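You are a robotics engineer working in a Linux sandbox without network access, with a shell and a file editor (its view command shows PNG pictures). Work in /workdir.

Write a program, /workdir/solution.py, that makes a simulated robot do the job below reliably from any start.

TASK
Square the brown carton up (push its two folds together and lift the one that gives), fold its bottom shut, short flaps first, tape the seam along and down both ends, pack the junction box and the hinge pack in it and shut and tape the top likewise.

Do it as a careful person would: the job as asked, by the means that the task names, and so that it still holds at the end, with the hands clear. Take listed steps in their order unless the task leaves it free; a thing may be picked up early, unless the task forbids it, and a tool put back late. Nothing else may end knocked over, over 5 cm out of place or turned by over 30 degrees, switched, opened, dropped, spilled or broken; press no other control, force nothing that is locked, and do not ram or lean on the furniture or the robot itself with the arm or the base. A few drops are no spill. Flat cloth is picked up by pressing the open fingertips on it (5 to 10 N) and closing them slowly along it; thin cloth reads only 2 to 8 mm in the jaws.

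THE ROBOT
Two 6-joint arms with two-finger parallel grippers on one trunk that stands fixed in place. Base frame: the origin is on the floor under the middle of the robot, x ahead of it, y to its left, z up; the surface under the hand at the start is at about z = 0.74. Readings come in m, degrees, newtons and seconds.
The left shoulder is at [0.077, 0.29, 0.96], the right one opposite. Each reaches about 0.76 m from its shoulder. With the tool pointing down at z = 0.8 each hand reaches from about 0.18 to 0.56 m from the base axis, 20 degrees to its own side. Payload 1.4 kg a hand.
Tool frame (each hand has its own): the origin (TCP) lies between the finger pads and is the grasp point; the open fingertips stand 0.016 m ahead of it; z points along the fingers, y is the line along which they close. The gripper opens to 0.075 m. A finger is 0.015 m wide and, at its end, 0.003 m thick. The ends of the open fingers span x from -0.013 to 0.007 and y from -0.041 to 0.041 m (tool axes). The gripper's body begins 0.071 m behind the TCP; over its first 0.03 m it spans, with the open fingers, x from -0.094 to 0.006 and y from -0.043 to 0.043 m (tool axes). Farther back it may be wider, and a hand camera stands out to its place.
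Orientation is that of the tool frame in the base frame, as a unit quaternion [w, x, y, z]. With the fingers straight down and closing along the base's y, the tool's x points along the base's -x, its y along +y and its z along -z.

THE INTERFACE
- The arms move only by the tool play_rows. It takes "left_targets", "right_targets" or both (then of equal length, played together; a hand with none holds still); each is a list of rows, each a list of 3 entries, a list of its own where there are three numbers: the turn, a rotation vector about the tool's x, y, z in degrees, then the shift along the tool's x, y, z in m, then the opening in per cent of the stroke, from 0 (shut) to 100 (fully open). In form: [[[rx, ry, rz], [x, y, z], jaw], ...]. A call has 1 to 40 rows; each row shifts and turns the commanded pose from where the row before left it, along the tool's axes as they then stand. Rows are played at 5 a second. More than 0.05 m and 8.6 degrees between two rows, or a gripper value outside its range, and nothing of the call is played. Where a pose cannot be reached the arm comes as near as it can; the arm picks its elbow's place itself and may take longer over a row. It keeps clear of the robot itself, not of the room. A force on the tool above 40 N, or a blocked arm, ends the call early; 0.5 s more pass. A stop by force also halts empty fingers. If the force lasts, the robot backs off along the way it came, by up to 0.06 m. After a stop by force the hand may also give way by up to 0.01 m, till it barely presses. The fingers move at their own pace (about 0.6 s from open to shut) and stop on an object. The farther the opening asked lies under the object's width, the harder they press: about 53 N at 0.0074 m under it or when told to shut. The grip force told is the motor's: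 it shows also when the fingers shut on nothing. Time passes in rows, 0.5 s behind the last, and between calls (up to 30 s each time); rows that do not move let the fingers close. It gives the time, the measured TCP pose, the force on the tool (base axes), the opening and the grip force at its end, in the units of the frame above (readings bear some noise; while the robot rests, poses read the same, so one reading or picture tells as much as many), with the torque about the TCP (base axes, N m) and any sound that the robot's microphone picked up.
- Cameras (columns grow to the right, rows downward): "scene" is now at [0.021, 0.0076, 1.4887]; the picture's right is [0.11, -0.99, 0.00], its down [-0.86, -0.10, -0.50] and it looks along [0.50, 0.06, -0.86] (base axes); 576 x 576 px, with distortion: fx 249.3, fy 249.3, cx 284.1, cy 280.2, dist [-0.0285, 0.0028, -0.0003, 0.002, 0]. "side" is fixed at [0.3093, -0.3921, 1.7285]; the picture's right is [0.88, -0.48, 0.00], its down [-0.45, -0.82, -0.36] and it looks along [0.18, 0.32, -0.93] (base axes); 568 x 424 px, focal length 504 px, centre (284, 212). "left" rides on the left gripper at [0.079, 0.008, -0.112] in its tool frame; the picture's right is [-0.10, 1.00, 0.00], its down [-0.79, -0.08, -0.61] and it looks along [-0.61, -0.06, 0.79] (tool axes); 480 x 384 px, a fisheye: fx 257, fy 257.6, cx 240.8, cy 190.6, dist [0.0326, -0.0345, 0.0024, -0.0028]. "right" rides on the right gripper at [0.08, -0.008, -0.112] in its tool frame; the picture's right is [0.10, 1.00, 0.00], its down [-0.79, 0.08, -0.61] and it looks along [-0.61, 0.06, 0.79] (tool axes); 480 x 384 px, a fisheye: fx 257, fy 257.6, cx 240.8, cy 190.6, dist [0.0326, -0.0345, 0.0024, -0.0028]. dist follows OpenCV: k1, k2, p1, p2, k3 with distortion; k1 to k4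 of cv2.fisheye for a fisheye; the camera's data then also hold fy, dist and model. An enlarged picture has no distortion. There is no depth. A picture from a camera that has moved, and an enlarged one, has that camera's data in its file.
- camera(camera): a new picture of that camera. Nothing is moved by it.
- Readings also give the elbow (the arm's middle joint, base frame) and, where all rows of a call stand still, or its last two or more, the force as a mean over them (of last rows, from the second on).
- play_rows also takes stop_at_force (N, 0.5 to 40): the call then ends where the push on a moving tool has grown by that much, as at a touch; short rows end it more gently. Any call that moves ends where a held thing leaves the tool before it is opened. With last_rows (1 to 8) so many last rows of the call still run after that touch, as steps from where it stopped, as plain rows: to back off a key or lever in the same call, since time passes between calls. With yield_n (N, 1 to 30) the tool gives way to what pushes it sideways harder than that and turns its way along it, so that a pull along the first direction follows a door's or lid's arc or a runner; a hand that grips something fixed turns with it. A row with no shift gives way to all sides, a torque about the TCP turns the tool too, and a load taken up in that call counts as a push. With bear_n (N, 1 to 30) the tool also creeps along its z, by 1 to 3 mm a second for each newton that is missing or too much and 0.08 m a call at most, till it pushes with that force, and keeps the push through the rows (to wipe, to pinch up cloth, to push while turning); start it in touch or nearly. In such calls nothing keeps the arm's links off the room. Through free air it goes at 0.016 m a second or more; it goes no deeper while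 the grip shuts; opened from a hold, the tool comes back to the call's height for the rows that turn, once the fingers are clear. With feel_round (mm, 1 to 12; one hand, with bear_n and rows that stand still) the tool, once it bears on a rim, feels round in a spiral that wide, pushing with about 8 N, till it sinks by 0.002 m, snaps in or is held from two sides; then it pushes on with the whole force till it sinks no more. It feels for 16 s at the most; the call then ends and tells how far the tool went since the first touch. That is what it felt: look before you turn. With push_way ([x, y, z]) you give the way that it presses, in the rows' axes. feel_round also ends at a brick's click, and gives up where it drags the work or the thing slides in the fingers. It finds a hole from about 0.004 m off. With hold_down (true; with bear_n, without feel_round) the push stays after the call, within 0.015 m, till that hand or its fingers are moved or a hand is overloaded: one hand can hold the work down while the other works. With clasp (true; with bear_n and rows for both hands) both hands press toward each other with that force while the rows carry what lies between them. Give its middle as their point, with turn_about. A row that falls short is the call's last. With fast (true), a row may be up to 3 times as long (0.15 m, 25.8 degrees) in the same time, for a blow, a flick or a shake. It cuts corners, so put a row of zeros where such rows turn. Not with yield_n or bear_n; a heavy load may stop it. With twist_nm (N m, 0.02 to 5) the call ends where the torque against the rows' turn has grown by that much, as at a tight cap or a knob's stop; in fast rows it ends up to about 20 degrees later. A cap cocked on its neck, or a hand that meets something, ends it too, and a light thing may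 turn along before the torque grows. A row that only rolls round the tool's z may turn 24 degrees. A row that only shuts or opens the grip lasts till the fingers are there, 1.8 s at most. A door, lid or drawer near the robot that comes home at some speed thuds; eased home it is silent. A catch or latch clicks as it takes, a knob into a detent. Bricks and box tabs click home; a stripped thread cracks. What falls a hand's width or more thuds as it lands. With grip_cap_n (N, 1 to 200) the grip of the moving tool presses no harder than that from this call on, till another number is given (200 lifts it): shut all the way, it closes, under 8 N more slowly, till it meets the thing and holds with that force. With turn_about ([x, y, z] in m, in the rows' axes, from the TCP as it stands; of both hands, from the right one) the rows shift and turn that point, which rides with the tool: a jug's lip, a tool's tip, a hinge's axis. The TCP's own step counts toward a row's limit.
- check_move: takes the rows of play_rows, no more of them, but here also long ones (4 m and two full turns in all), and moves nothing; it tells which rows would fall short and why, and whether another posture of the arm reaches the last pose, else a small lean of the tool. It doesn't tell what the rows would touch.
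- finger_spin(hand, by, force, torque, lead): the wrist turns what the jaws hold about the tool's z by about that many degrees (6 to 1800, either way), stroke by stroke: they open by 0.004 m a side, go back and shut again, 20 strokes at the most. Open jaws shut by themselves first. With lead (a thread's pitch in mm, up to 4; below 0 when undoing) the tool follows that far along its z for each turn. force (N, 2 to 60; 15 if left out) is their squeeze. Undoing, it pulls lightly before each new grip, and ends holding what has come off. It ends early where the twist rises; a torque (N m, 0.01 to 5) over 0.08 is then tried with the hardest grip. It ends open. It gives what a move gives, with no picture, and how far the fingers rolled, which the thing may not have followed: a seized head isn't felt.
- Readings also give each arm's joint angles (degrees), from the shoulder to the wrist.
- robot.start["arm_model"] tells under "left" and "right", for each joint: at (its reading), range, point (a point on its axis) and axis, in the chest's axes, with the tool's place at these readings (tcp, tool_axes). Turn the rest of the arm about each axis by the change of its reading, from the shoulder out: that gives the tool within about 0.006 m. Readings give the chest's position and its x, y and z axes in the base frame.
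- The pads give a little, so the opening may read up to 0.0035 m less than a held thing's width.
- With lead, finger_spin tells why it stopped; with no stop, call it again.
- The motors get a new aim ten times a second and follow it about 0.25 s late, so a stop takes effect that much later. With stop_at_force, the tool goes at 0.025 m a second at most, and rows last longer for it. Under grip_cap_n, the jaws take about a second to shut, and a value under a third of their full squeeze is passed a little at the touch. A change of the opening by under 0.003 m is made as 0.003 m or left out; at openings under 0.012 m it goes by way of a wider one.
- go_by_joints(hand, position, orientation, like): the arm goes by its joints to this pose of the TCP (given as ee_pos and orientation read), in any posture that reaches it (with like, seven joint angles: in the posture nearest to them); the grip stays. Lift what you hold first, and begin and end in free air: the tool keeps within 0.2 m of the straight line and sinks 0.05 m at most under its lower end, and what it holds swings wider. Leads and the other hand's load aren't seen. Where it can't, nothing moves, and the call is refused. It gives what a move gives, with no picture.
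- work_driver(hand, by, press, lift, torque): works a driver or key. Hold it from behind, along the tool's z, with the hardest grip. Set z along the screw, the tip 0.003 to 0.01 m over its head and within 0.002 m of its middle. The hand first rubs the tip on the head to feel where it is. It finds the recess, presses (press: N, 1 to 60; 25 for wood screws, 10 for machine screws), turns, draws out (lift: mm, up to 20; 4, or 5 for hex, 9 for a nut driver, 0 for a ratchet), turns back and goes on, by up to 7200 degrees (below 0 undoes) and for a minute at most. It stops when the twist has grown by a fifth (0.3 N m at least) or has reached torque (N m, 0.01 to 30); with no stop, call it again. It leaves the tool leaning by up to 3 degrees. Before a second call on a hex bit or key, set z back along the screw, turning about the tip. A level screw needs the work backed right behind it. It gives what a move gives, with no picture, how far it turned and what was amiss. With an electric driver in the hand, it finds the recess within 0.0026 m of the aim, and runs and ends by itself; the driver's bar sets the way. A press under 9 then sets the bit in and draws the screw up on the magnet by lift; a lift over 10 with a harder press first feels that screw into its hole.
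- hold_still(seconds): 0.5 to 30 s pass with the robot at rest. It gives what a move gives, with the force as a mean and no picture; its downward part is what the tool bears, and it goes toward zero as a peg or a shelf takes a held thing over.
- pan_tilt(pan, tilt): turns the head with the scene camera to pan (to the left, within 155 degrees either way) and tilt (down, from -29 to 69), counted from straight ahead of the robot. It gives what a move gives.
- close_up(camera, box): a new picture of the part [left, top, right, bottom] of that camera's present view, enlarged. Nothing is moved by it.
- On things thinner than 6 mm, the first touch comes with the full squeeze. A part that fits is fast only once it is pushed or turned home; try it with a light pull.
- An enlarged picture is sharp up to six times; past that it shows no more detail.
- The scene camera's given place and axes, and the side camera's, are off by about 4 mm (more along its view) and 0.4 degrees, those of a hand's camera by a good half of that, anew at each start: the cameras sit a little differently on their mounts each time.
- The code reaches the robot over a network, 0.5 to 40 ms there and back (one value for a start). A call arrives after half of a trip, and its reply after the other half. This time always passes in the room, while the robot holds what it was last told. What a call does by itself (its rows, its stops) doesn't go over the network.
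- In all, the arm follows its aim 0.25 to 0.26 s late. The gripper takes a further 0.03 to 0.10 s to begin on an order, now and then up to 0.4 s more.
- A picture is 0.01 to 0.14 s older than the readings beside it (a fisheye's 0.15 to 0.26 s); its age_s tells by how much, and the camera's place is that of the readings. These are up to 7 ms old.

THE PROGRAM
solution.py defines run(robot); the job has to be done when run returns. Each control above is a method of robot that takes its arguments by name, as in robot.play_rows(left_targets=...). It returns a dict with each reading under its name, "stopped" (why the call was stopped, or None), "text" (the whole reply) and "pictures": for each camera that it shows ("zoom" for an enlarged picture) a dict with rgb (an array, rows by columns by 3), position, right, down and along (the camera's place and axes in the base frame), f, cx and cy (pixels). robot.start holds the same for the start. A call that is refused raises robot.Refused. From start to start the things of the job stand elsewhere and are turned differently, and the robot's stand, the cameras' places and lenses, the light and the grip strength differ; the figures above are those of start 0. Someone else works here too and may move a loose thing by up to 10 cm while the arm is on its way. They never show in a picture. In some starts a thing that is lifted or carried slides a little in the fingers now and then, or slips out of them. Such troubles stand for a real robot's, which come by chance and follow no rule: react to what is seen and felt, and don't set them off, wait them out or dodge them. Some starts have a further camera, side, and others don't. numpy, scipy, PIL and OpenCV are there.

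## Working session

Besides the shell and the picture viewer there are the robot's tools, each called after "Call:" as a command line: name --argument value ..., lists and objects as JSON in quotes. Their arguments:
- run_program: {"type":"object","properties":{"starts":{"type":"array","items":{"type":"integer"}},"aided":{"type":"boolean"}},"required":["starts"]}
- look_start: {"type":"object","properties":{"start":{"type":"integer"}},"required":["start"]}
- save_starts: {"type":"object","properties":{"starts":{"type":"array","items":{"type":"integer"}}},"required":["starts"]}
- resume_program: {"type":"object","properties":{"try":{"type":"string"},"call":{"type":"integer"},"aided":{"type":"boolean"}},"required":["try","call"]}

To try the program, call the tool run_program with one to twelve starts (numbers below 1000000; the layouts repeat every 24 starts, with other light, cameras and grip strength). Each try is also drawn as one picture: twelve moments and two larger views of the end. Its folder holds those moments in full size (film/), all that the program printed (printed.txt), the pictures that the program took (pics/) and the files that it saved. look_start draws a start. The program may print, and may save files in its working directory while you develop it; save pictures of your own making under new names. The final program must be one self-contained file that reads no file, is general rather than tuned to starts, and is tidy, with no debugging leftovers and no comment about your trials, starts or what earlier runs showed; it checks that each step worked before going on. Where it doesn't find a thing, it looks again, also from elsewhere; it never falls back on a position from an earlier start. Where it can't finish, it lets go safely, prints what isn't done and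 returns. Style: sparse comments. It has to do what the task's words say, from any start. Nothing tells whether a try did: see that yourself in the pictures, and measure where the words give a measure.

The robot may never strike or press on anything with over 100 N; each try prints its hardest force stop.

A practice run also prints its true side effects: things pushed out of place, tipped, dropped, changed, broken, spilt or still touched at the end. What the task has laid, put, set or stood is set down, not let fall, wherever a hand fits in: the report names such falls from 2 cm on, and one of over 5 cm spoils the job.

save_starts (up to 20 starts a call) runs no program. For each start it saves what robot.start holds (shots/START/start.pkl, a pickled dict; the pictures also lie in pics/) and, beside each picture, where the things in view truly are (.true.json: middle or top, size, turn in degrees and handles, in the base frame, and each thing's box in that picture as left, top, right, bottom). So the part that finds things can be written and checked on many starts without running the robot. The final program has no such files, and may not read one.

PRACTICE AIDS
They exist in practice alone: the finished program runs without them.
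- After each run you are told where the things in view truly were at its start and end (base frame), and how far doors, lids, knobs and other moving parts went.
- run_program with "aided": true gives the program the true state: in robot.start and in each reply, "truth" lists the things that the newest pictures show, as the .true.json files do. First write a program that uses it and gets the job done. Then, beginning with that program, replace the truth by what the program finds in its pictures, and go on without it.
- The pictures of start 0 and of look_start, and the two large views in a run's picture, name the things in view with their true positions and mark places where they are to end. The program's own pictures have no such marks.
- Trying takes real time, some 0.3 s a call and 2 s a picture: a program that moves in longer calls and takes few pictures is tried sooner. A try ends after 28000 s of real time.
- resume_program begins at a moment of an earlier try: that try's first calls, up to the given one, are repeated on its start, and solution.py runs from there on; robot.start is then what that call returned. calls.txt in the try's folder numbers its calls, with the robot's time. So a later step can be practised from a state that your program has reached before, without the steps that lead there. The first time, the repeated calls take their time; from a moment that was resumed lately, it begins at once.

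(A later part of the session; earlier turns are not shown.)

Call:
run_program --starts '[120,121,122,123,124,125,126,127,128,129,130,131]'

```text
start 120: the program ran to its end; ended at 1022 s after 603 calls; force stops 0; side effects: none; picture: runs/130_start120/film.png
truly, at the start (base frame, m): brown carton middle [0.459, -0.116, 0.75], turned -97.0 degrees; junction box middle [0.461, 0.146, 0.769], turned 44.0 degrees; brown carton inside top [0.42, -0.111, 0.822], turned -97.0 degrees; hinge pack middle [0.564, 0.109, 0.765], turned 101.0 degrees; brown carton right bottom flap middle [0.361, -0.275, 0.752], turned to -0.0 degrees (shut 90.0, open 0.0); red tape gun middle [0.483, -0.47, 0.777], turned -24.0 degrees; brown carton back bottom flap middle [0.361, -0.245, 0.759], turned to 0.0 degrees (shut 90.0, open 0.0); brown carton back wall middle [0.442, -0.255, 0.759], turned to 178.0 degrees (shut 90.0, open 0.0); brown carton back top flap middle [0.522, -0.265, 0.759], turned to 0.0 degrees (shut 90.0, open 0.0)
truly, at the end (base frame, m): brown carton middle [0.406, -0.01, 0.796], turned 66.0 degrees; junction box middle [0.428, -0.047, 0.776], turned 66.0 degrees; brown carton inside top [0.472, -0.039, 0.756], turned 66.0 degrees; hinge pack middle [0.498, -0.088, 0.772], turned -113.0 degrees
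truly, parts that move: brown carton right bottom flap turns from 90 (shut) to 0 (open) degrees: -0 at the start, -0.1 to 151.9 on the way, 89.7 at the end; brown carton back bottom flap turns from 90 (shut) to 0 (open) degrees: 0 at the start, -40.9 to 90.4 on the way, 90 at the end; brown carton back wall turns from 90 (shut) to 0 (open) degrees: 178 at the start, 45 to 178 on the way, 91.9 at the end; brown carton back top flap turns from 90 (shut) to 0 (open) degrees: 0 at the start, -9.9 to 90.3 on the way, 90.3 at the end; brown carton front top flap turns from 90 (shut) to 0 (open) degrees: 0 at the start, -1.3 to 90.4 on the way, 90.3 at the end; brown carton front bottom flap turns from 90 (shut) to 0 (open) degrees: 0 at the start, 0 to 90.3 on the way, 90 at the end; brown carton left wall turns from 90 (shut) to 0 (open) degrees: 2 at the start, 2 to 135 on the way, 88.1 at the end; brown carton left bottom flap turns from 90 (shut) to 0 (open) degrees: 0 at the start, 0 to 105.1 on the way, 89.7 at the end

start 121: the program ran to its end; ended at 1076 s after 631 calls; force stops 0; side effects: none; picture: runs/130_start121/film.png
truly, at the start (base frame, m): brown carton middle [0.501, -0.046, 0.732], turned -9.0 degrees; junction box middle [0.414, 0.223, 0.751], turned 120.0 degrees; brown carton inside top [0.495, -0.085, 0.804], turned -9.0 degrees; hinge pack middle [0.539, 0.303, 0.747], turned -166.0 degrees; brown carton left top flap middle [0.484, 0.035, 0.738], turned to 0.0 degrees (shut 90.0, open 0.0); brown carton front top flap middle [0.514, 0.034, 0.732], turned to 0.0 degrees (shut 90.0, open 0.0); brown carton left wall middle [0.471, -0.041, 0.738], turned to 2.0 degrees (shut 90.0, open 0.0); brown carton back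 top flap middle [0.652, 0.011, 0.741], turned to 0.0 degrees (shut 90.0, open 0.0); brown carton left bottom flap middle [0.459, -0.118, 0.738], turned to 0.0 degrees (shut 90.0, open 0.0); brown carton front bottom flap middle [0.488, -0.126, 0.732], turned to 0.0 degrees (shut 90.0, open 0.0); brown carton back wall middle [0.639, -0.069, 0.741], turned to 178.0 degrees (shut 90.0, open 0.0)
truly, at the end (base frame, m): brown carton middle [0.42, -0.007, 0.778], turned 62.0 degrees; junction box middle [0.438, -0.053, 0.758], turned -123.0 degrees; brown carton inside top [0.483, -0.041, 0.738], turned 62.0 degrees; hinge pack middle [0.501, -0.093, 0.754], turned -117.0 degrees
truly, parts that move: brown carton left top flap turns from 90 (shut) to 0 (open) degrees: 0 at the start, -2.1 to 103 on the way, 90 at the end; brown carton front top flap turns from 90 (shut) to 0 (open) degrees: 0 at the start, -0.1 to 90.4 on the way, 90.3 at the end; brown carton left wall turns from 90 (shut) to 0 (open) degrees: 2 at the start, 2 to 135 on the way, 87.5 at the end; brown carton back top flap turns from 90 (shut) to 0 (open) degrees: 0 at the start, -3.5 to 90.4 on the way, 90.3 at the end; brown carton left bottom flap turns from 90 (shut) to 0 (open) degrees: 0 at the start, 0 to 97.6 on the way, 89.7 at the end; brown carton front bottom flap turns from 90 (shut) to 0 (open) degrees: 0 at the start, -2 to 90.3 on the way, 90 at the end; brown carton back wall turns from 90 (shut) to 0 (open) degrees: 178 at the start, 45 to 178 on the way, 92.5 at the end; brown carton back bottom flap turns from 90 (shut) to 0 (open) degrees: 0 at the start, -36.6 to 90.4 on the way, 90 at the end

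start 122: the program ran to its end; ended at 1890 s after 999 calls; force stops 0; side effects: none; picture: runs/130_start122/film.png
truly, at the start (base frame, m): brown carton middle [0.451, -0.108, 0.751], turned -91.0 degrees; junction box middle [0.464, 0.092, 0.77], turned -3.0 degrees; brown carton inside top [0.411, -0.108, 0.823], turned -91.0 degrees; hinge pack middle [0.573, 0.054, 0.766], turned 57.0 degrees; brown carton back bottom flap middle [0.368, -0.247, 0.76], turned to 0.0 degrees (shut 90.0, open 0.0); brown carton front bottom flap middle [0.37, -0.107, 0.751], turned to 0.0 degrees (shut 90.0, open 0.0); brown carton left bottom flap middle [0.374, -0.077, 0.757], turned to 0.0 degrees (shut 90.0, open 0.0); brown carton back wall middle [0.449, -0.248, 0.76], turned to 178.0 degrees (shut 90.0, open 0.0); brown carton left wall middle [0.451, -0.078, 0.757], turned to 2.0 degrees (shut 90.0, open 0.0); brown carton back top flap middle [0.53, -0.249, 0.76], turned to 0.0 degrees (shut 90.0, open 0.0); brown carton front top flap middle [0.532, -0.109, 0.751], turned to 0.0 degrees (shut 90.0, open 0.0); brown carton left top flap middle [0.529, -0.079, 0.757], turned to 0.0 degrees (shut 90.0, open 0.0); red tape gun middle [0.415, -0.498, 0.778], turned 11.0 degrees; leaflet middle [0.757, -0.242, 0.882], turned -103.0 degrees
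truly, at the end (base frame, m): brown carton middle [0.411, -0.006, 0.797], turned 63.0 degrees; junction box middle [0.428, -0.052, 0.777], turned 61.0 degrees; brown carton inside top [0.475, -0.039, 0.757], turned 63.0 degrees; hinge pack middle [0.492, -0.081, 0.773], turned 66.0 degrees; red tape gun middle [0.388, -0.182, 0.821], turned -118.0 degrees
truly, parts that move: brown carton back bottom flap turns from 90 (shut) to 0 (open) degrees: 0 at the start, -25.9 to 90.4 on the way, 90 at the end; brown carton front bottom flap turns from 90 (shut) to 0 (open) degrees: 0 at the start, 0 to 90.4 on the way, 90 at the end; brown carton left bottom flap turns from 90 (shut) to 0 (open) degrees: 0 at the start, 0 to 104.6 on the way, 89.7 at the end; brown carton back wall turns from 90 (shut) to 0 (open) degrees: 178 at the start, 45 to 178 on the way, 92.6 at the end; brown carton left wall turns from 90 (shut) to 0 (open) degrees: 2 at the start, 2 to 135 on the way, 87.4 at the end; brown carton back top flap turns from 90 (shut) to 0 (open) degrees: 0 at the start, -2.6 to 90.3 on the way, 90.3 at the end; brown carton front top flap turns from 90 (shut) to 0 (open) degrees: 0 at the start, -5.3 to 90.4 on the way, 90.3 at the end; brown carton left top flap turns from 90 (shut) to 0 (open) degrees: 0 at the start, -2.6 to 99 on the way, 90 at the end
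Stopped because the tape does not take. Not done: shut and tape the top.

start 123: the program ran to its end; ended at 1068 s after 627 calls; force stops 0; side effects: none; picture: runs/130_start123/film.png
truly, at the start (base frame, m): brown carton middle [0.521, -0.123, 0.749], turned -80.0 degrees; junction box middle [0.492, 0.115, 0.768], turned 33.0 degrees; brown carton inside top [0.482, -0.13, 0.82], turned -80.0 degrees; hinge pack middle [0.594, 0.157, 0.764], turned -89.0 degrees; brown carton left bottom flap middle [0.44, -0.107, 0.755], turned to 0.0 degrees (shut 90.0, open 0.0); brown carton front bottom flap middle [0.441, -0.137, 0.749], turned to 0.0 degrees (shut 90.0, open 0.0); brown carton back bottom flap middle [0.466, -0.275, 0.757], turned to 0.0 degrees (shut 90.0, open 0.0); brown carton left wall middle [0.516, -0.093, 0.755], turned to 2.0 degrees (shut 90.0, open 0.0); brown carton back wall middle [0.546, -0.261, 0.757], turned to 178.0 degrees (shut 90.0, open 0.0); brown carton left top flap middle [0.592, -0.08, 0.755], turned to 0.0 degrees (shut 90.0, open 0.0); brown carton front top flap middle [0.601, -0.109, 0.749], turned to 0.0 degrees (shut 90.0, open 0.0); brown carton back top flap middle [0.626, -0.246, 0.757], turned to 0.0 degrees (shut 90.0, open 0.0)
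truly, at the end (base frame, m): brown carton middle [0.395, -0.038, 0.794], turned 76.0 degrees; junction box middle [0.418, -0.084, 0.775], turned 74.0 degrees; brown carton inside top [0.464, -0.056, 0.755], turned 76.0 degrees; hinge pack middle [0.501, -0.093, 0.77], turned 76.0 degrees
truly, parts that move: brown carton left bottom flap turns from 90 (shut) to 0 (open) degrees: 0 at the start, 0 to 98.1 on the way, 89.7 at the end; brown carton front bottom flap turns from 90 (shut) to 0 (open) degrees: 0 at the start, 0 to 90.4 on the way, 90 at the end; brown carton back bottom flap turns from 90 (shut) to 0 (open) degrees: 0 at the start, -39.6 to 90.4 on the way, 90 at the end; brown carton left wall turns from 90 (shut) to 0 (open) degrees: 2 at the start, 2 to 135 on the way, 89.8 at the end; brown carton back wall turns from 90 (shut) to 0 (open) degrees: 178 at the start, 45 to 178 on the way, 90.2 at the end; brown carton left top flap turns from 90 (shut) to 0 (open) degrees: 0 at the start, -1.9 to 91 on the way, 90 at the end; brown carton front top flap turns from 90 (shut) to 0 (open) degrees: 0 at the start, -3.7 to 90.4 on the way, 90.3 at the end; brown carton back top flap turns from 90 (shut) to 0 (open) degrees: 0 at the start, -11.9 to 90.4 on the way, 90.3 at the end

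start 124: the program ran to its end; ended at 1101 s after 647 calls; force stops 0; side effects: none; picture: runs/130_start124/film.png
truly, at the start (base frame, m): brown carton middle [0.497, -0.076, 0.744], turned -59.0 degrees; junction box middle [0.411, 0.196, 0.763], turned -165.0 degrees; brown carton inside top [0.463, -0.096, 0.816], turned -59.0 degrees; hinge pack middle [0.579, 0.193, 0.759], turned -120.0 degrees; red tape gun middle [0.558, -0.368, 0.771], turned -9.0 degrees; brown carton back bottom flap middle [0.499, -0.238, 0.753], turned to 0.0 degrees (shut 90.0, open 0.0)
truly, at the end (base frame, m): brown carton middle [0.41, -0.01, 0.79], turned 64.0 degrees; junction box middle [0.427, -0.054, 0.77], turned -121.0 degrees; brown carton inside top [0.474, -0.041, 0.75], turned 64.0 degrees; hinge pack middle [0.496, -0.065, 0.765], turned -119.0 degrees
truly, parts that move: brown carton back bottom flap turns from 90 (shut) to 0 (open) degrees: 0 at the start, -26.4 to 90.4 on the way, 90 at the end; brown carton back wall turns from 90 (shut) to 0 (open) degrees: 178 at the start, 45 to 178 on the way, 92.1 at the end; brown carton front bottom flap turns from 90 (shut) to 0 (open) degrees: 0 at the start, -0.3 to 90.3 on the way, 90 at the end; brown carton left top flap turns from 90 (shut) to 0 (open) degrees: 0 at the start, -2.7 to 104.9 on the way, 90 at the end; brown carton left wall turns from 90 (shut) to 0 (open) degrees: 2 at the start, 2 to 135 on the way, 87.9 at the end; brown carton left bottom flap turns from 90 (shut) to 0 (open) degrees: 0 at the start, 0 to 97.7 on the way, 89.7 at the end; brown carton front top flap turns from 90 (shut) to 0 (open) degrees: 0 at the start, -4.7 to 90.4 on the way, 90.3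 at the end; brown carton back top flap turns from 90 (shut) to 0 (open) degrees: 0 at the start, -2.8 to 90.4 on the way, 90.3 at the end

start 125: the program ran to its end; ended at 1013 s after 593 calls; force stops 0; side effects: none; picture: runs/130_start125/film.png
truly, at the start (base frame, m): brown carton middle [0.451, -0.142, 0.75], turned -101.0 degrees; junction box middle [0.484, 0.085, 0.769], turned 159.0 degrees; brown carton inside top [0.412, -0.134, 0.822], turned -101.0 degrees; hinge pack middle [0.627, 0.098, 0.765], turned -151.0 degrees; brown carton back bottom flap middle [0.343, -0.263, 0.759], turned to 0.0 degrees (shut 90.0, open 0.0); brown carton right bottom flap middle [0.341, -0.293, 0.753], turned to -0.0 degrees (shut 90.0, open 0.0); brown carton back wall middle [0.423, -0.279, 0.759], turned to 178.0 degrees (shut 90.0, open 0.0); brown carton front bottom flap middle [0.371, -0.126, 0.75], turned to 0.0 degrees (shut 90.0, open 0.0); brown carton left bottom flap middle [0.381, -0.097, 0.756], turned to 0.0 degrees (shut 90.0, open 0.0); brown carton left wall middle [0.457, -0.113, 0.756], turned to 2.0 degrees (shut 90.0, open 0.0); brown carton back top flap middle [0.503, -0.295, 0.759], turned to 0.0 degrees (shut 90.0, open 0.0); brown carton front top flap middle [0.531, -0.158, 0.75], turned to 0.0 degrees (shut 90.0, open 0.0); brown carton left top flap middle [0.533, -0.128, 0.756], turned to 0.0 degrees (shut 90.0, open 0.0); red tape gun middle [0.431, -0.527, 0.777], turned -1.0 degrees
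truly, at the end (base frame, m): brown carton middle [0.403, -0.005, 0.796], turned 62.0 degrees; junction box middle [0.417, -0.055, 0.776], turned -118.0 degrees; brown carton inside top [0.467, -0.038, 0.756], turned 62.0 degrees; hinge pack middle [0.488, -0.073, 0.772], turned -115.0 degrees; red tape gun middle [0.441, -0.536, 0.777], turned -2.0 degrees
truly, parts that move: brown carton back bottom flap turns from 90 (shut) to 0 (open) degrees: 0 at the start, -28.1 to 90.4 on the way, 90 at the end; brown carton right bottom flap turns from 90 (shut) to 0 (open) degrees: -0 at the start, -0.1 to 153.5 on the way, 89.7 at the end; brown carton back wall turns from 90 (shut) to 0 (open) degrees: 178 at the start, 45 to 178 on the way, 92.5 at the end; brown carton front bottom flap turns from 90 (shut) to 0 (open) degrees: 0 at the start, -0.1 to 90.4 on the way, 90 at the end; brown carton left bottom flap turns from 90 (shut) to 0 (open) degrees: 0 at the start, 0 to 103.6 on the way, 89.7 at the end; brown carton left wall turns from 90 (shut) to 0 (open) degrees: 2 at the start, 2 to 135 on the way, 87.5 at the end; brown carton back top flap turns from 90 (shut) to 0 (open) degrees: 0 at the start, -13.2 to 90.4 on the way, 90.3 at the end; brown carton front top flap turns from 90 (shut) to 0 (open) degrees: 0 at the start, -4.1 to 90.4 on the way, 90.3 at the end

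start 126: the program ran to its end; ended at 1094 s after 621 calls; force stops 0; side effects: none; picture: runs/130_start126/film.png
truly, at the start (base frame, m): brown carton middle [0.535, -0.227, 0.744], turned -124.0 degrees; junction box middle [0.564, -0.003, 0.764], turned -119.0 degrees; brown carton inside top [0.502, -0.206, 0.816], turned -124.0 degrees; hinge pack middle [0.673, -0.049, 0.76], turned -93.0 degrees; brown carton back bottom flap middle [0.389, -0.299, 0.753], turned to 0.0 degrees (shut 90.0, open 0.0); brown carton right bottom flap middle [0.376, -0.326, 0.747], turned to -0.0 degrees (shut 90.0, open 0.0); brown carton back wall middle [0.457, -0.344, 0.753], turned to 178.0 degrees (shut 90.0, open 0.0); brown carton front bottom flap middle [0.467, -0.183, 0.744], turned to 0.0 degrees (shut 90.0, open 0.0); brown carton left bottom flap middle [0.487, -0.16, 0.751], turned to 0.0 degrees (shut 90.0, open 0.0); brown carton back top flap middle [0.525, -0.389, 0.753], turned to 0.0 degrees (shut 90.0, open 0.0); brown carton left wall middle [0.551, -0.202, 0.751], turned to 2.0 degrees (shut 90.0, open 0.0); brown carton front top flap middle [0.602, -0.272, 0.744], turned to 0.0 degrees (shut 90.0, open 0.0); brown carton left top flap middle [0.616, -0.245, 0.751], turned to 0.0 degrees (shut 90.0, open 0.0)
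truly, at the end (base frame, m): brown carton middle [0.429, -0.02, 0.79], turned 64.0 degrees; junction box middle [0.443, -0.066, 0.771], turned -117.0 degrees; brown carton inside top [0.494, -0.051, 0.75], turned 64.0 degrees; hinge pack middle [0.512, -0.085, 0.766], turned 65.0 degrees
truly, parts that move: brown carton back bottom flap turns from 90 (shut) to 0 (open) degrees: 0 at the start, -26.2 to 90.4 on the way, 90 at the end; brown carton right bottom flap turns from 90 (shut) to 0 (open) degrees: -0 at the start, -0.1 to 153.5 on the way, 89.7 at the end; brown carton back wall turns from 90 (shut) to 0 (open) degrees: 178 at the start, 45 to 178 on the way, 91.2 at the end; brown carton front bottom flap turns from 90 (shut) to 0 (open) degrees: 0 at the start, 0 to 90.4 on the way, 90 at the end; brown carton left bottom flap turns from 90 (shut) to 0 (open) degrees: 0 at the start, 0 to 98.1 on the way, 89.7 at the end; brown carton back top flap turns from 90 (shut) to 0 (open) degrees: 0 at the start, -3.9 to 90.4 on the way, 90.3 at the end; brown carton left wall turns from 90 (shut) to 0 (open) degrees: 2 at the start, 2 to 135 on the way, 88.8 at the end; brown carton front top flap turns from 90 (shut) to 0 (open) degrees: 0 at the start, -3.8 to 90.4 on the way, 90.3 at the end

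start 127: the program ran to its end; ended at 1278 s after 728 calls; force stops 0; side effects: none; picture: runs/130_start127/film.png
truly, at the start (base frame, m): brown carton middle [0.485, -0.274, 0.733], turned -92.0 degrees; junction box middle [0.453, -0.063, 0.752], turned 105.0 degrees; brown carton inside top [0.445, -0.272, 0.805], turned -92.0 degrees; hinge pack middle [0.606, -0.019, 0.748], turned 84.0 degrees; brown carton front bottom flap middle [0.403, -0.271, 0.733], turned to 0.0 degrees (shut 90.0, open 0.0); brown carton left bottom flap middle [0.409, -0.241, 0.739], turned to 0.0 degrees (shut 90.0, open 0.0); brown carton back bottom flap middle [0.398, -0.41, 0.742], turned to 0.0 degrees (shut 90.0, open 0.0); brown carton left wall middle [0.486, -0.244, 0.739], turned to 2.0 degrees (shut 90.0, open 0.0); brown carton back wall middle [0.479, -0.414, 0.742], turned to 178.0 degrees (shut 90.0, open 0.0); brown carton left top flap middle [0.563, -0.247, 0.739], turned to 0.0 degrees (shut 90.0, open 0.0); brown carton front top flap middle [0.566, -0.277, 0.733], turned to 0.0 degrees (shut 90.0, open 0.0); brown carton back top flap middle [0.56, -0.417, 0.742], turned to 0.0 degrees (shut 90.0, open 0.0); red tape gun middle [0.452, -0.67, 0.76], turned -18.0 degrees
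truly, at the end (base frame, m): brown carton middle [0.393, -0.021, 0.779], turned 74.0 degrees; junction box middle [0.417, -0.067, 0.759], turned -106.0 degrees; brown carton inside top [0.462, -0.04, 0.739], turned 74.0 degrees; hinge pack middle [0.494, -0.074, 0.755], turned -101.0 degrees
truly, parts that move: brown carton front bottom flap turns from 90 (shut) to 0 (open) degrees: 0 at the start, -2.3 to 90.4 on the way, 90 at the end; brown carton left bottom flap turns from 90 (shut) to 0 (open) degrees: 0 at the start, 0 to 97.8 on the way, 89.7 at the end; brown carton back bottom flap turns from 90 (shut) to 0 (open) degrees: 0 at the start, -40.7 to 90.4 on the way, 90 at the end; brown carton left wall turns from 90 (shut) to 0 (open) degrees: 2 at the start, 2 to 135 on the way, 89.7 at the end; brown carton back wall turns from 90 (shut) to 0 (open) degrees: 178 at the start, 45 to 178 on the way, 90.3 at the end; brown carton left top flap turns from 90 (shut) to 0 (open) degrees: 0 at the start, -4.4 to 94.2 on the way, 90 at the end; brown carton front top flap turns from 90 (shut) to 0 (open) degrees: 0 at the start, -3.3 to 90.4 on the way, 90.3 at the end; brown carton back top flap turns from 90 (shut) to 0 (open) degrees: 0 at the start, -11.3 to 90.3 on the way, 90.3 at the end

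start 128: the program ran to its end; ended at 1133 s after 661 calls; force stops 1, the hardest at 40 N; side effects: none; picture: runs/130_start128/film.png
truly, at the start (base frame, m): brown carton middle [0.415, 0.121, 0.74], turned -33.0 degrees; junction box middle [0.337, 0.323, 0.759], turned -11.0 degrees; brown carton inside top [0.393, 0.088, 0.812], turned -33.0 degrees; hinge pack middle [0.438, 0.363, 0.755], turned -83.0 degrees; brown carton left bottom flap middle [0.347, 0.073, 0.746], turned to 0.0 degrees (shut 90.0, open 0.0); brown carton front bottom flap middle [0.37, 0.053, 0.74], turned to 0.0 degrees (shut 90.0, open 0.0); brown carton left wall middle [0.389, 0.137, 0.746], turned to 2.0 degrees (shut 90.0, open 0.0); brown carton back bottom flap middle [0.486, -0.024, 0.749], turned to 0.0 degrees (shut 90.0, open 0.0); brown carton back wall middle [0.531, 0.044, 0.749], turned to 178.0 degrees (shut 90.0, open 0.0); brown carton left top flap middle [0.432, 0.202, 0.746], turned to 0.0 degrees (shut 90.0, open 0.0); brown carton front top flap middle [0.459, 0.189, 0.74], turned to 0.0 degrees (shut 90.0, open 0.0); brown carton back top flap middle [0.576, 0.111, 0.749], turned to 0.0 degrees (shut 90.0, open 0.0); red tape gun middle [0.572, -0.28, 0.767], turned 27.0 degrees
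truly, at the end (base frame, m): brown carton middle [0.389, 0.028, 0.785], turned 79.0 degrees; junction box middle [0.42, 0.003, 0.765], turned 83.0 degrees; brown carton inside top [0.459, 0.015, 0.746], turned 79.0 degrees; hinge pack middle [0.488, -0.024, 0.762], turned 82.0 degrees
truly, parts that move: brown carton left bottom flap turns from 90 (shut) to 0 (open) degrees: 0 at the start, 0 to 97.9 on the way, 89.7 at the end; brown carton front bottom flap turns from 90 (shut) to 0 (open) degrees: 0 at the start, -0.2 to 90.4 on the way, 90 at the end; brown carton left wall turns from 90 (shut) to 0 (open) degrees: 2 at the start, 2 to 135 on the way, 89.6 at the end; brown carton back bottom flap turns from 90 (shut) to 0 (open) degrees: 0 at the start, -42.1 to 90.4 on the way, 90 at the end; brown carton back wall turns from 90 (shut) to 0 (open) degrees: 178 at the start, 45 to 178 on the way, 90.4 at the end; brown carton left top flap turns from 90 (shut) to 0 (open) degrees: 0 at the start, -3.2 to 98.5 on the way, 90 at the end; brown carton front top flap turns from 90 (shut) to 0 (open) degrees: 0 at the start, -0.5 to 90.4 on the way, 90.3 at the end; brown carton back top flap turns from 90 (shut) to 0 (open) degrees: 0 at the start, -3.3 to 90.4 on the way, 90.3 at the end

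start 129: the program ran to its end; ended at 1040 s after 597 calls; force stops 0; side effects: none; picture: runs/130_start129/film.png
truly, at the start (base frame, m): junction box middle [0.472, 0.145, 0.769], turned 92.0 degrees; brown carton inside top [0.461, -0.028, 0.822], turned -104.0 degrees; hinge pack middle [0.566, 0.19, 0.765], turned -95.0 degrees; brown carton back bottom flap middle [0.387, -0.154, 0.759], turned to 0.0 degrees (shut 90.0, open 0.0); brown carton right bottom flap middle [0.384, -0.184, 0.752], turned to -0.0 degrees (shut 90.0, open 0.0); brown carton front bottom flap middle [0.421, -0.018, 0.75], turned to 0.0 degrees (shut 90.0, open 0.0); brown carton left bottom flap middle [0.432, 0.01, 0.756], turned to 0.0 degrees (shut 90.0, open 0.0); brown carton back wall middle [0.466, -0.174, 0.759], turned to 178.0 degrees (shut 90.0, open 0.0); brown carton left wall middle [0.507, -0.009, 0.756], turned to 2.0 degrees (shut 90.0, open 0.0); brown carton back top flap middle [0.545, -0.193, 0.759], turned to 0.0 degrees (shut 90.0, open 0.0); brown carton front top flap middle [0.579, -0.057, 0.75], turned to 0.0 degrees (shut 90.0, open 0.0); brown carton left top flap middle [0.582, -0.027, 0.756], turned to 0.0 degrees (shut 90.0, open 0.0)
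truly, at the end (base frame, m): brown carton middle [0.405, -0.009, 0.796], turned 64.0 degrees; junction box middle [0.419, -0.056, 0.776], turned -116.0 degrees; brown carton inside top [0.469, -0.041, 0.756], turned 64.0 degrees; hinge pack middle [0.483, -0.094, 0.772], turned 66.0 degrees
truly, parts that move: brown carton back bottom flap turns from 90 (shut) to 0 (open) degrees: 0 at the start, -30 to 90.3 on the way, 90 at the end; brown carton right bottom flap turns from 90 (shut) to 0 (open) degrees: -0 at the start, -0 to 153.3 on the way, 89.7 at the end; brown carton front bottom flap turns from 90 (shut) to 0 (open) degrees: 0 at the start, 0 to 90.4 on the way, 90 at the end; brown carton left bottom flap turns from 90 (shut) to 0 (open) degrees: 0 at the start, 0 to 101.9 on the way, 89.7 at the end; brown carton back wall turns from 90 (shut) to 0 (open) degrees: 178 at the start, 45 to 178 on the way, 92.8 at the end; brown carton left wall turns from 90 (shut) to 0 (open) degrees: 2 at the start, 2 to 135 on the way, 87.2 at the end; brown carton back top flap turns from 90 (shut) to 0 (open) degrees: 0 at the start, -14.6 to 90.4 on the way, 90.3 at the end; brown carton front top flap turns from 90 (shut) to 0 (open) degrees: 0 at the start, -3 to 90.3 on the way, 90.3 at the end

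start 130: the program ran to its end; ended at 999 s after 588 calls; force stops 0; side effects: none; picture: runs/130_start130/film.png
truly, at the start (base frame, m): brown carton middle [0.485, -0.015, 0.744], turned -84.0 degrees; junction box middle [0.399, 0.188, 0.763], turned -84.0 degrees; brown carton inside top [0.446, -0.019, 0.816], turned -84.0 degrees; hinge pack middle [0.544, 0.283, 0.759], turned 23.0 degrees; red tape gun middle [0.555, -0.399, 0.771], turned 6.0 degrees; brown carton right bottom flap middle [0.425, -0.192, 0.746], turned to -0.0 degrees (shut 90.0, open 0.0); brown carton back bottom flap middle [0.418, -0.162, 0.753], turned to 0.0 degrees (shut 90.0, open 0.0); brown carton right wall middle [0.502, -0.184, 0.746], turned to 2.0 degrees (shut 90.0, open 0.0); brown carton back wall middle [0.499, -0.154, 0.753], turned to 178.0 degrees (shut 90.0, open 0.0)
truly, at the end (base frame, m): brown carton middle [0.401, -0.008, 0.789], turned 64.0 degrees; junction box middle [0.414, -0.052, 0.77], turned 64.0 degrees; brown carton inside top [0.465, -0.039, 0.75], turned 64.0 degrees; hinge pack middle [0.479, -0.091, 0.766], turned 66.0 degrees
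truly, parts that move: brown carton right bottom flap turns from 90 (shut) to 0 (open) degrees: -0 at the start, -0.1 to 152.2 on the way, 89.7 at the end; brown carton back bottom flap turns from 90 (shut) to 0 (open) degrees: 0 at the start, -40.8 to 90.4 on the way, 90 at the end; brown carton right wall turns from 90 (shut) to 0 (open) degrees: 2 at the start, 2 to 135 on the way, 87.4 at the end; brown carton back wall turns from 90 (shut) to 0 (open) degrees: 178 at the start, 45 to 178 on the way, 92.6 at the end; brown carton left wall turns from 90 (shut) to 0 (open) degrees: 2 at the start, 2 to 135 on the way, 87.4 at the end; brown carton left bottom flap turns from 90 (shut) to 0 (open) degrees: 0 at the start, 0 to 98.3 on the way, 89.7 at the end; brown carton front bottom flap turns from 90 (shut) to 0 (open) degrees: 0 at the start, -0.2 to 90.3 on the way, 90 at the end; brown carton left top flap turns from 90 (shut) to 0 (open) degrees: 0 at the start, -4 to 96.2 on the way, 90 at the end

start 131: the program ran to its end; ended at 1125 s after 654 calls; force stops 0; side effects: none; picture: runs/130_start131/film.png
truly, at the start (base frame, m): brown carton middle [0.356, -0.25, 0.741], turned -115.0 degrees; junction box middle [0.441, 0.071, 0.76], turned -9.0 degrees; brown carton inside top [0.32, -0.233, 0.812], turned -115.0 degrees; hinge pack middle [0.548, 0.014, 0.756], turned 42.0 degrees; brown carton back top flap middle [0.37, -0.411, 0.749], turned to 0.0 degrees (shut 90.0, open 0.0); brown carton back wall middle [0.297, -0.377, 0.749], turned to 178.0 degrees (shut 90.0, open 0.0); brown carton front top flap middle [0.43, -0.285, 0.741], turned to 0.0 degrees (shut 90.0, open 0.0); brown carton left top flap middle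 [0.439, -0.256, 0.747], turned to 0.0 degrees (shut 90.0, open 0.0); brown carton left wall middle [0.369, -0.223, 0.747], turned to 2.0 degrees (shut 90.0, open 0.0); brown carton back bottom flap middle [0.223, -0.342, 0.749], turned to 0.0 degrees (shut 90.0, open 0.0); brown carton front bottom flap middle [0.283, -0.216, 0.741], turned to 0.0 degrees (shut 90.0, open 0.0); brown carton left bottom flap middle [0.299, -0.19, 0.747], turned to 0.0 degrees (shut 90.0, open 0.0); red tape gun middle [0.371, -0.604, 0.768], turned -24.0 degrees; leaflet middle [0.698, -0.281, 0.872], turned -107.0 degrees
truly, at the end (base frame, m): brown carton middle [0.407, -0.009, 0.786], turned 65.0 degrees; junction box middle [0.423, -0.054, 0.767], turned 65.0 degrees; brown carton inside top [0.472, -0.04, 0.747], turned 65.0 degrees; hinge pack middle [0.494, -0.09, 0.763], turned 66.0 degrees; red tape gun middle [0.377, -0.621, 0.768], turned -25.0 degrees
truly, parts that move: brown carton back top flap turns from 90 (shut) to 0 (open) degrees: 0 at the start, -3.1 to 90.4 on the way, 90.3 at the end; brown carton back wall turns from 90 (shut) to 0 (open) degrees: 178 at the start, 45 to 178 on the way, 92.8 at the end; brown carton front top flap turns from 90 (shut) to 0 (open) degrees: 0 at the start, -2.5 to 90.4 on the way, 90.3 at the end; brown carton left top flap turns from 90 (shut) to 0 (open) degrees: 0 at the start, -3.1 to 109.7 on the way, 90 at the end; brown carton left wall turns from 90 (shut) to 0 (open) degrees: 2 at the start, 2 to 135 on the way, 87.2 at the end; brown carton back bottom flap turns from 90 (shut) to 0 (open) degrees: 0 at the start, -44.3 to 90.4 on the way, 90 at the end; brown carton front bottom flap turns from 90 (shut)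 to 0 (open) degrees: 0 at the start, -0.1 to 90.4 on the way, 90 at the end; brown carton left bottom flap turns from 90 (shut) to 0 (open) degrees: 0 at the start, 0 to 103.2 on the way, 89.7 at the end
```

```bash
cd /workdir; ls runs | grep '^130'; ls runs/130_start122; ls runs/130_start122/pics | wc -l; cat runs/130_start122/printed.txt; wc -l src/*.py
```

```text
130_start120
130_start121
130_start122
130_start123
130_start124
130_start125
130_start126
130_start127
130_start128
130_start129
130_start130
130_start131
calls.txt
film
film.png
pics
printed.txt
solution.py
420
Stopped because the tape does not take. Not done: shut and tape the top.
   134 src/bot.py
    30 src/box.py
   251 src/dev.py
   243 src/eye.py
   147 src/goods.py
   233 src/job.py
   149 src/kin.py
    17 src/main.py
    76 src/move.py
   105 src/plan.py
   187 src/shut.py
   167 src/square.py
   213 src/tape.py
   166 src/turn.py
    31 src/work.py
  2149 total
```

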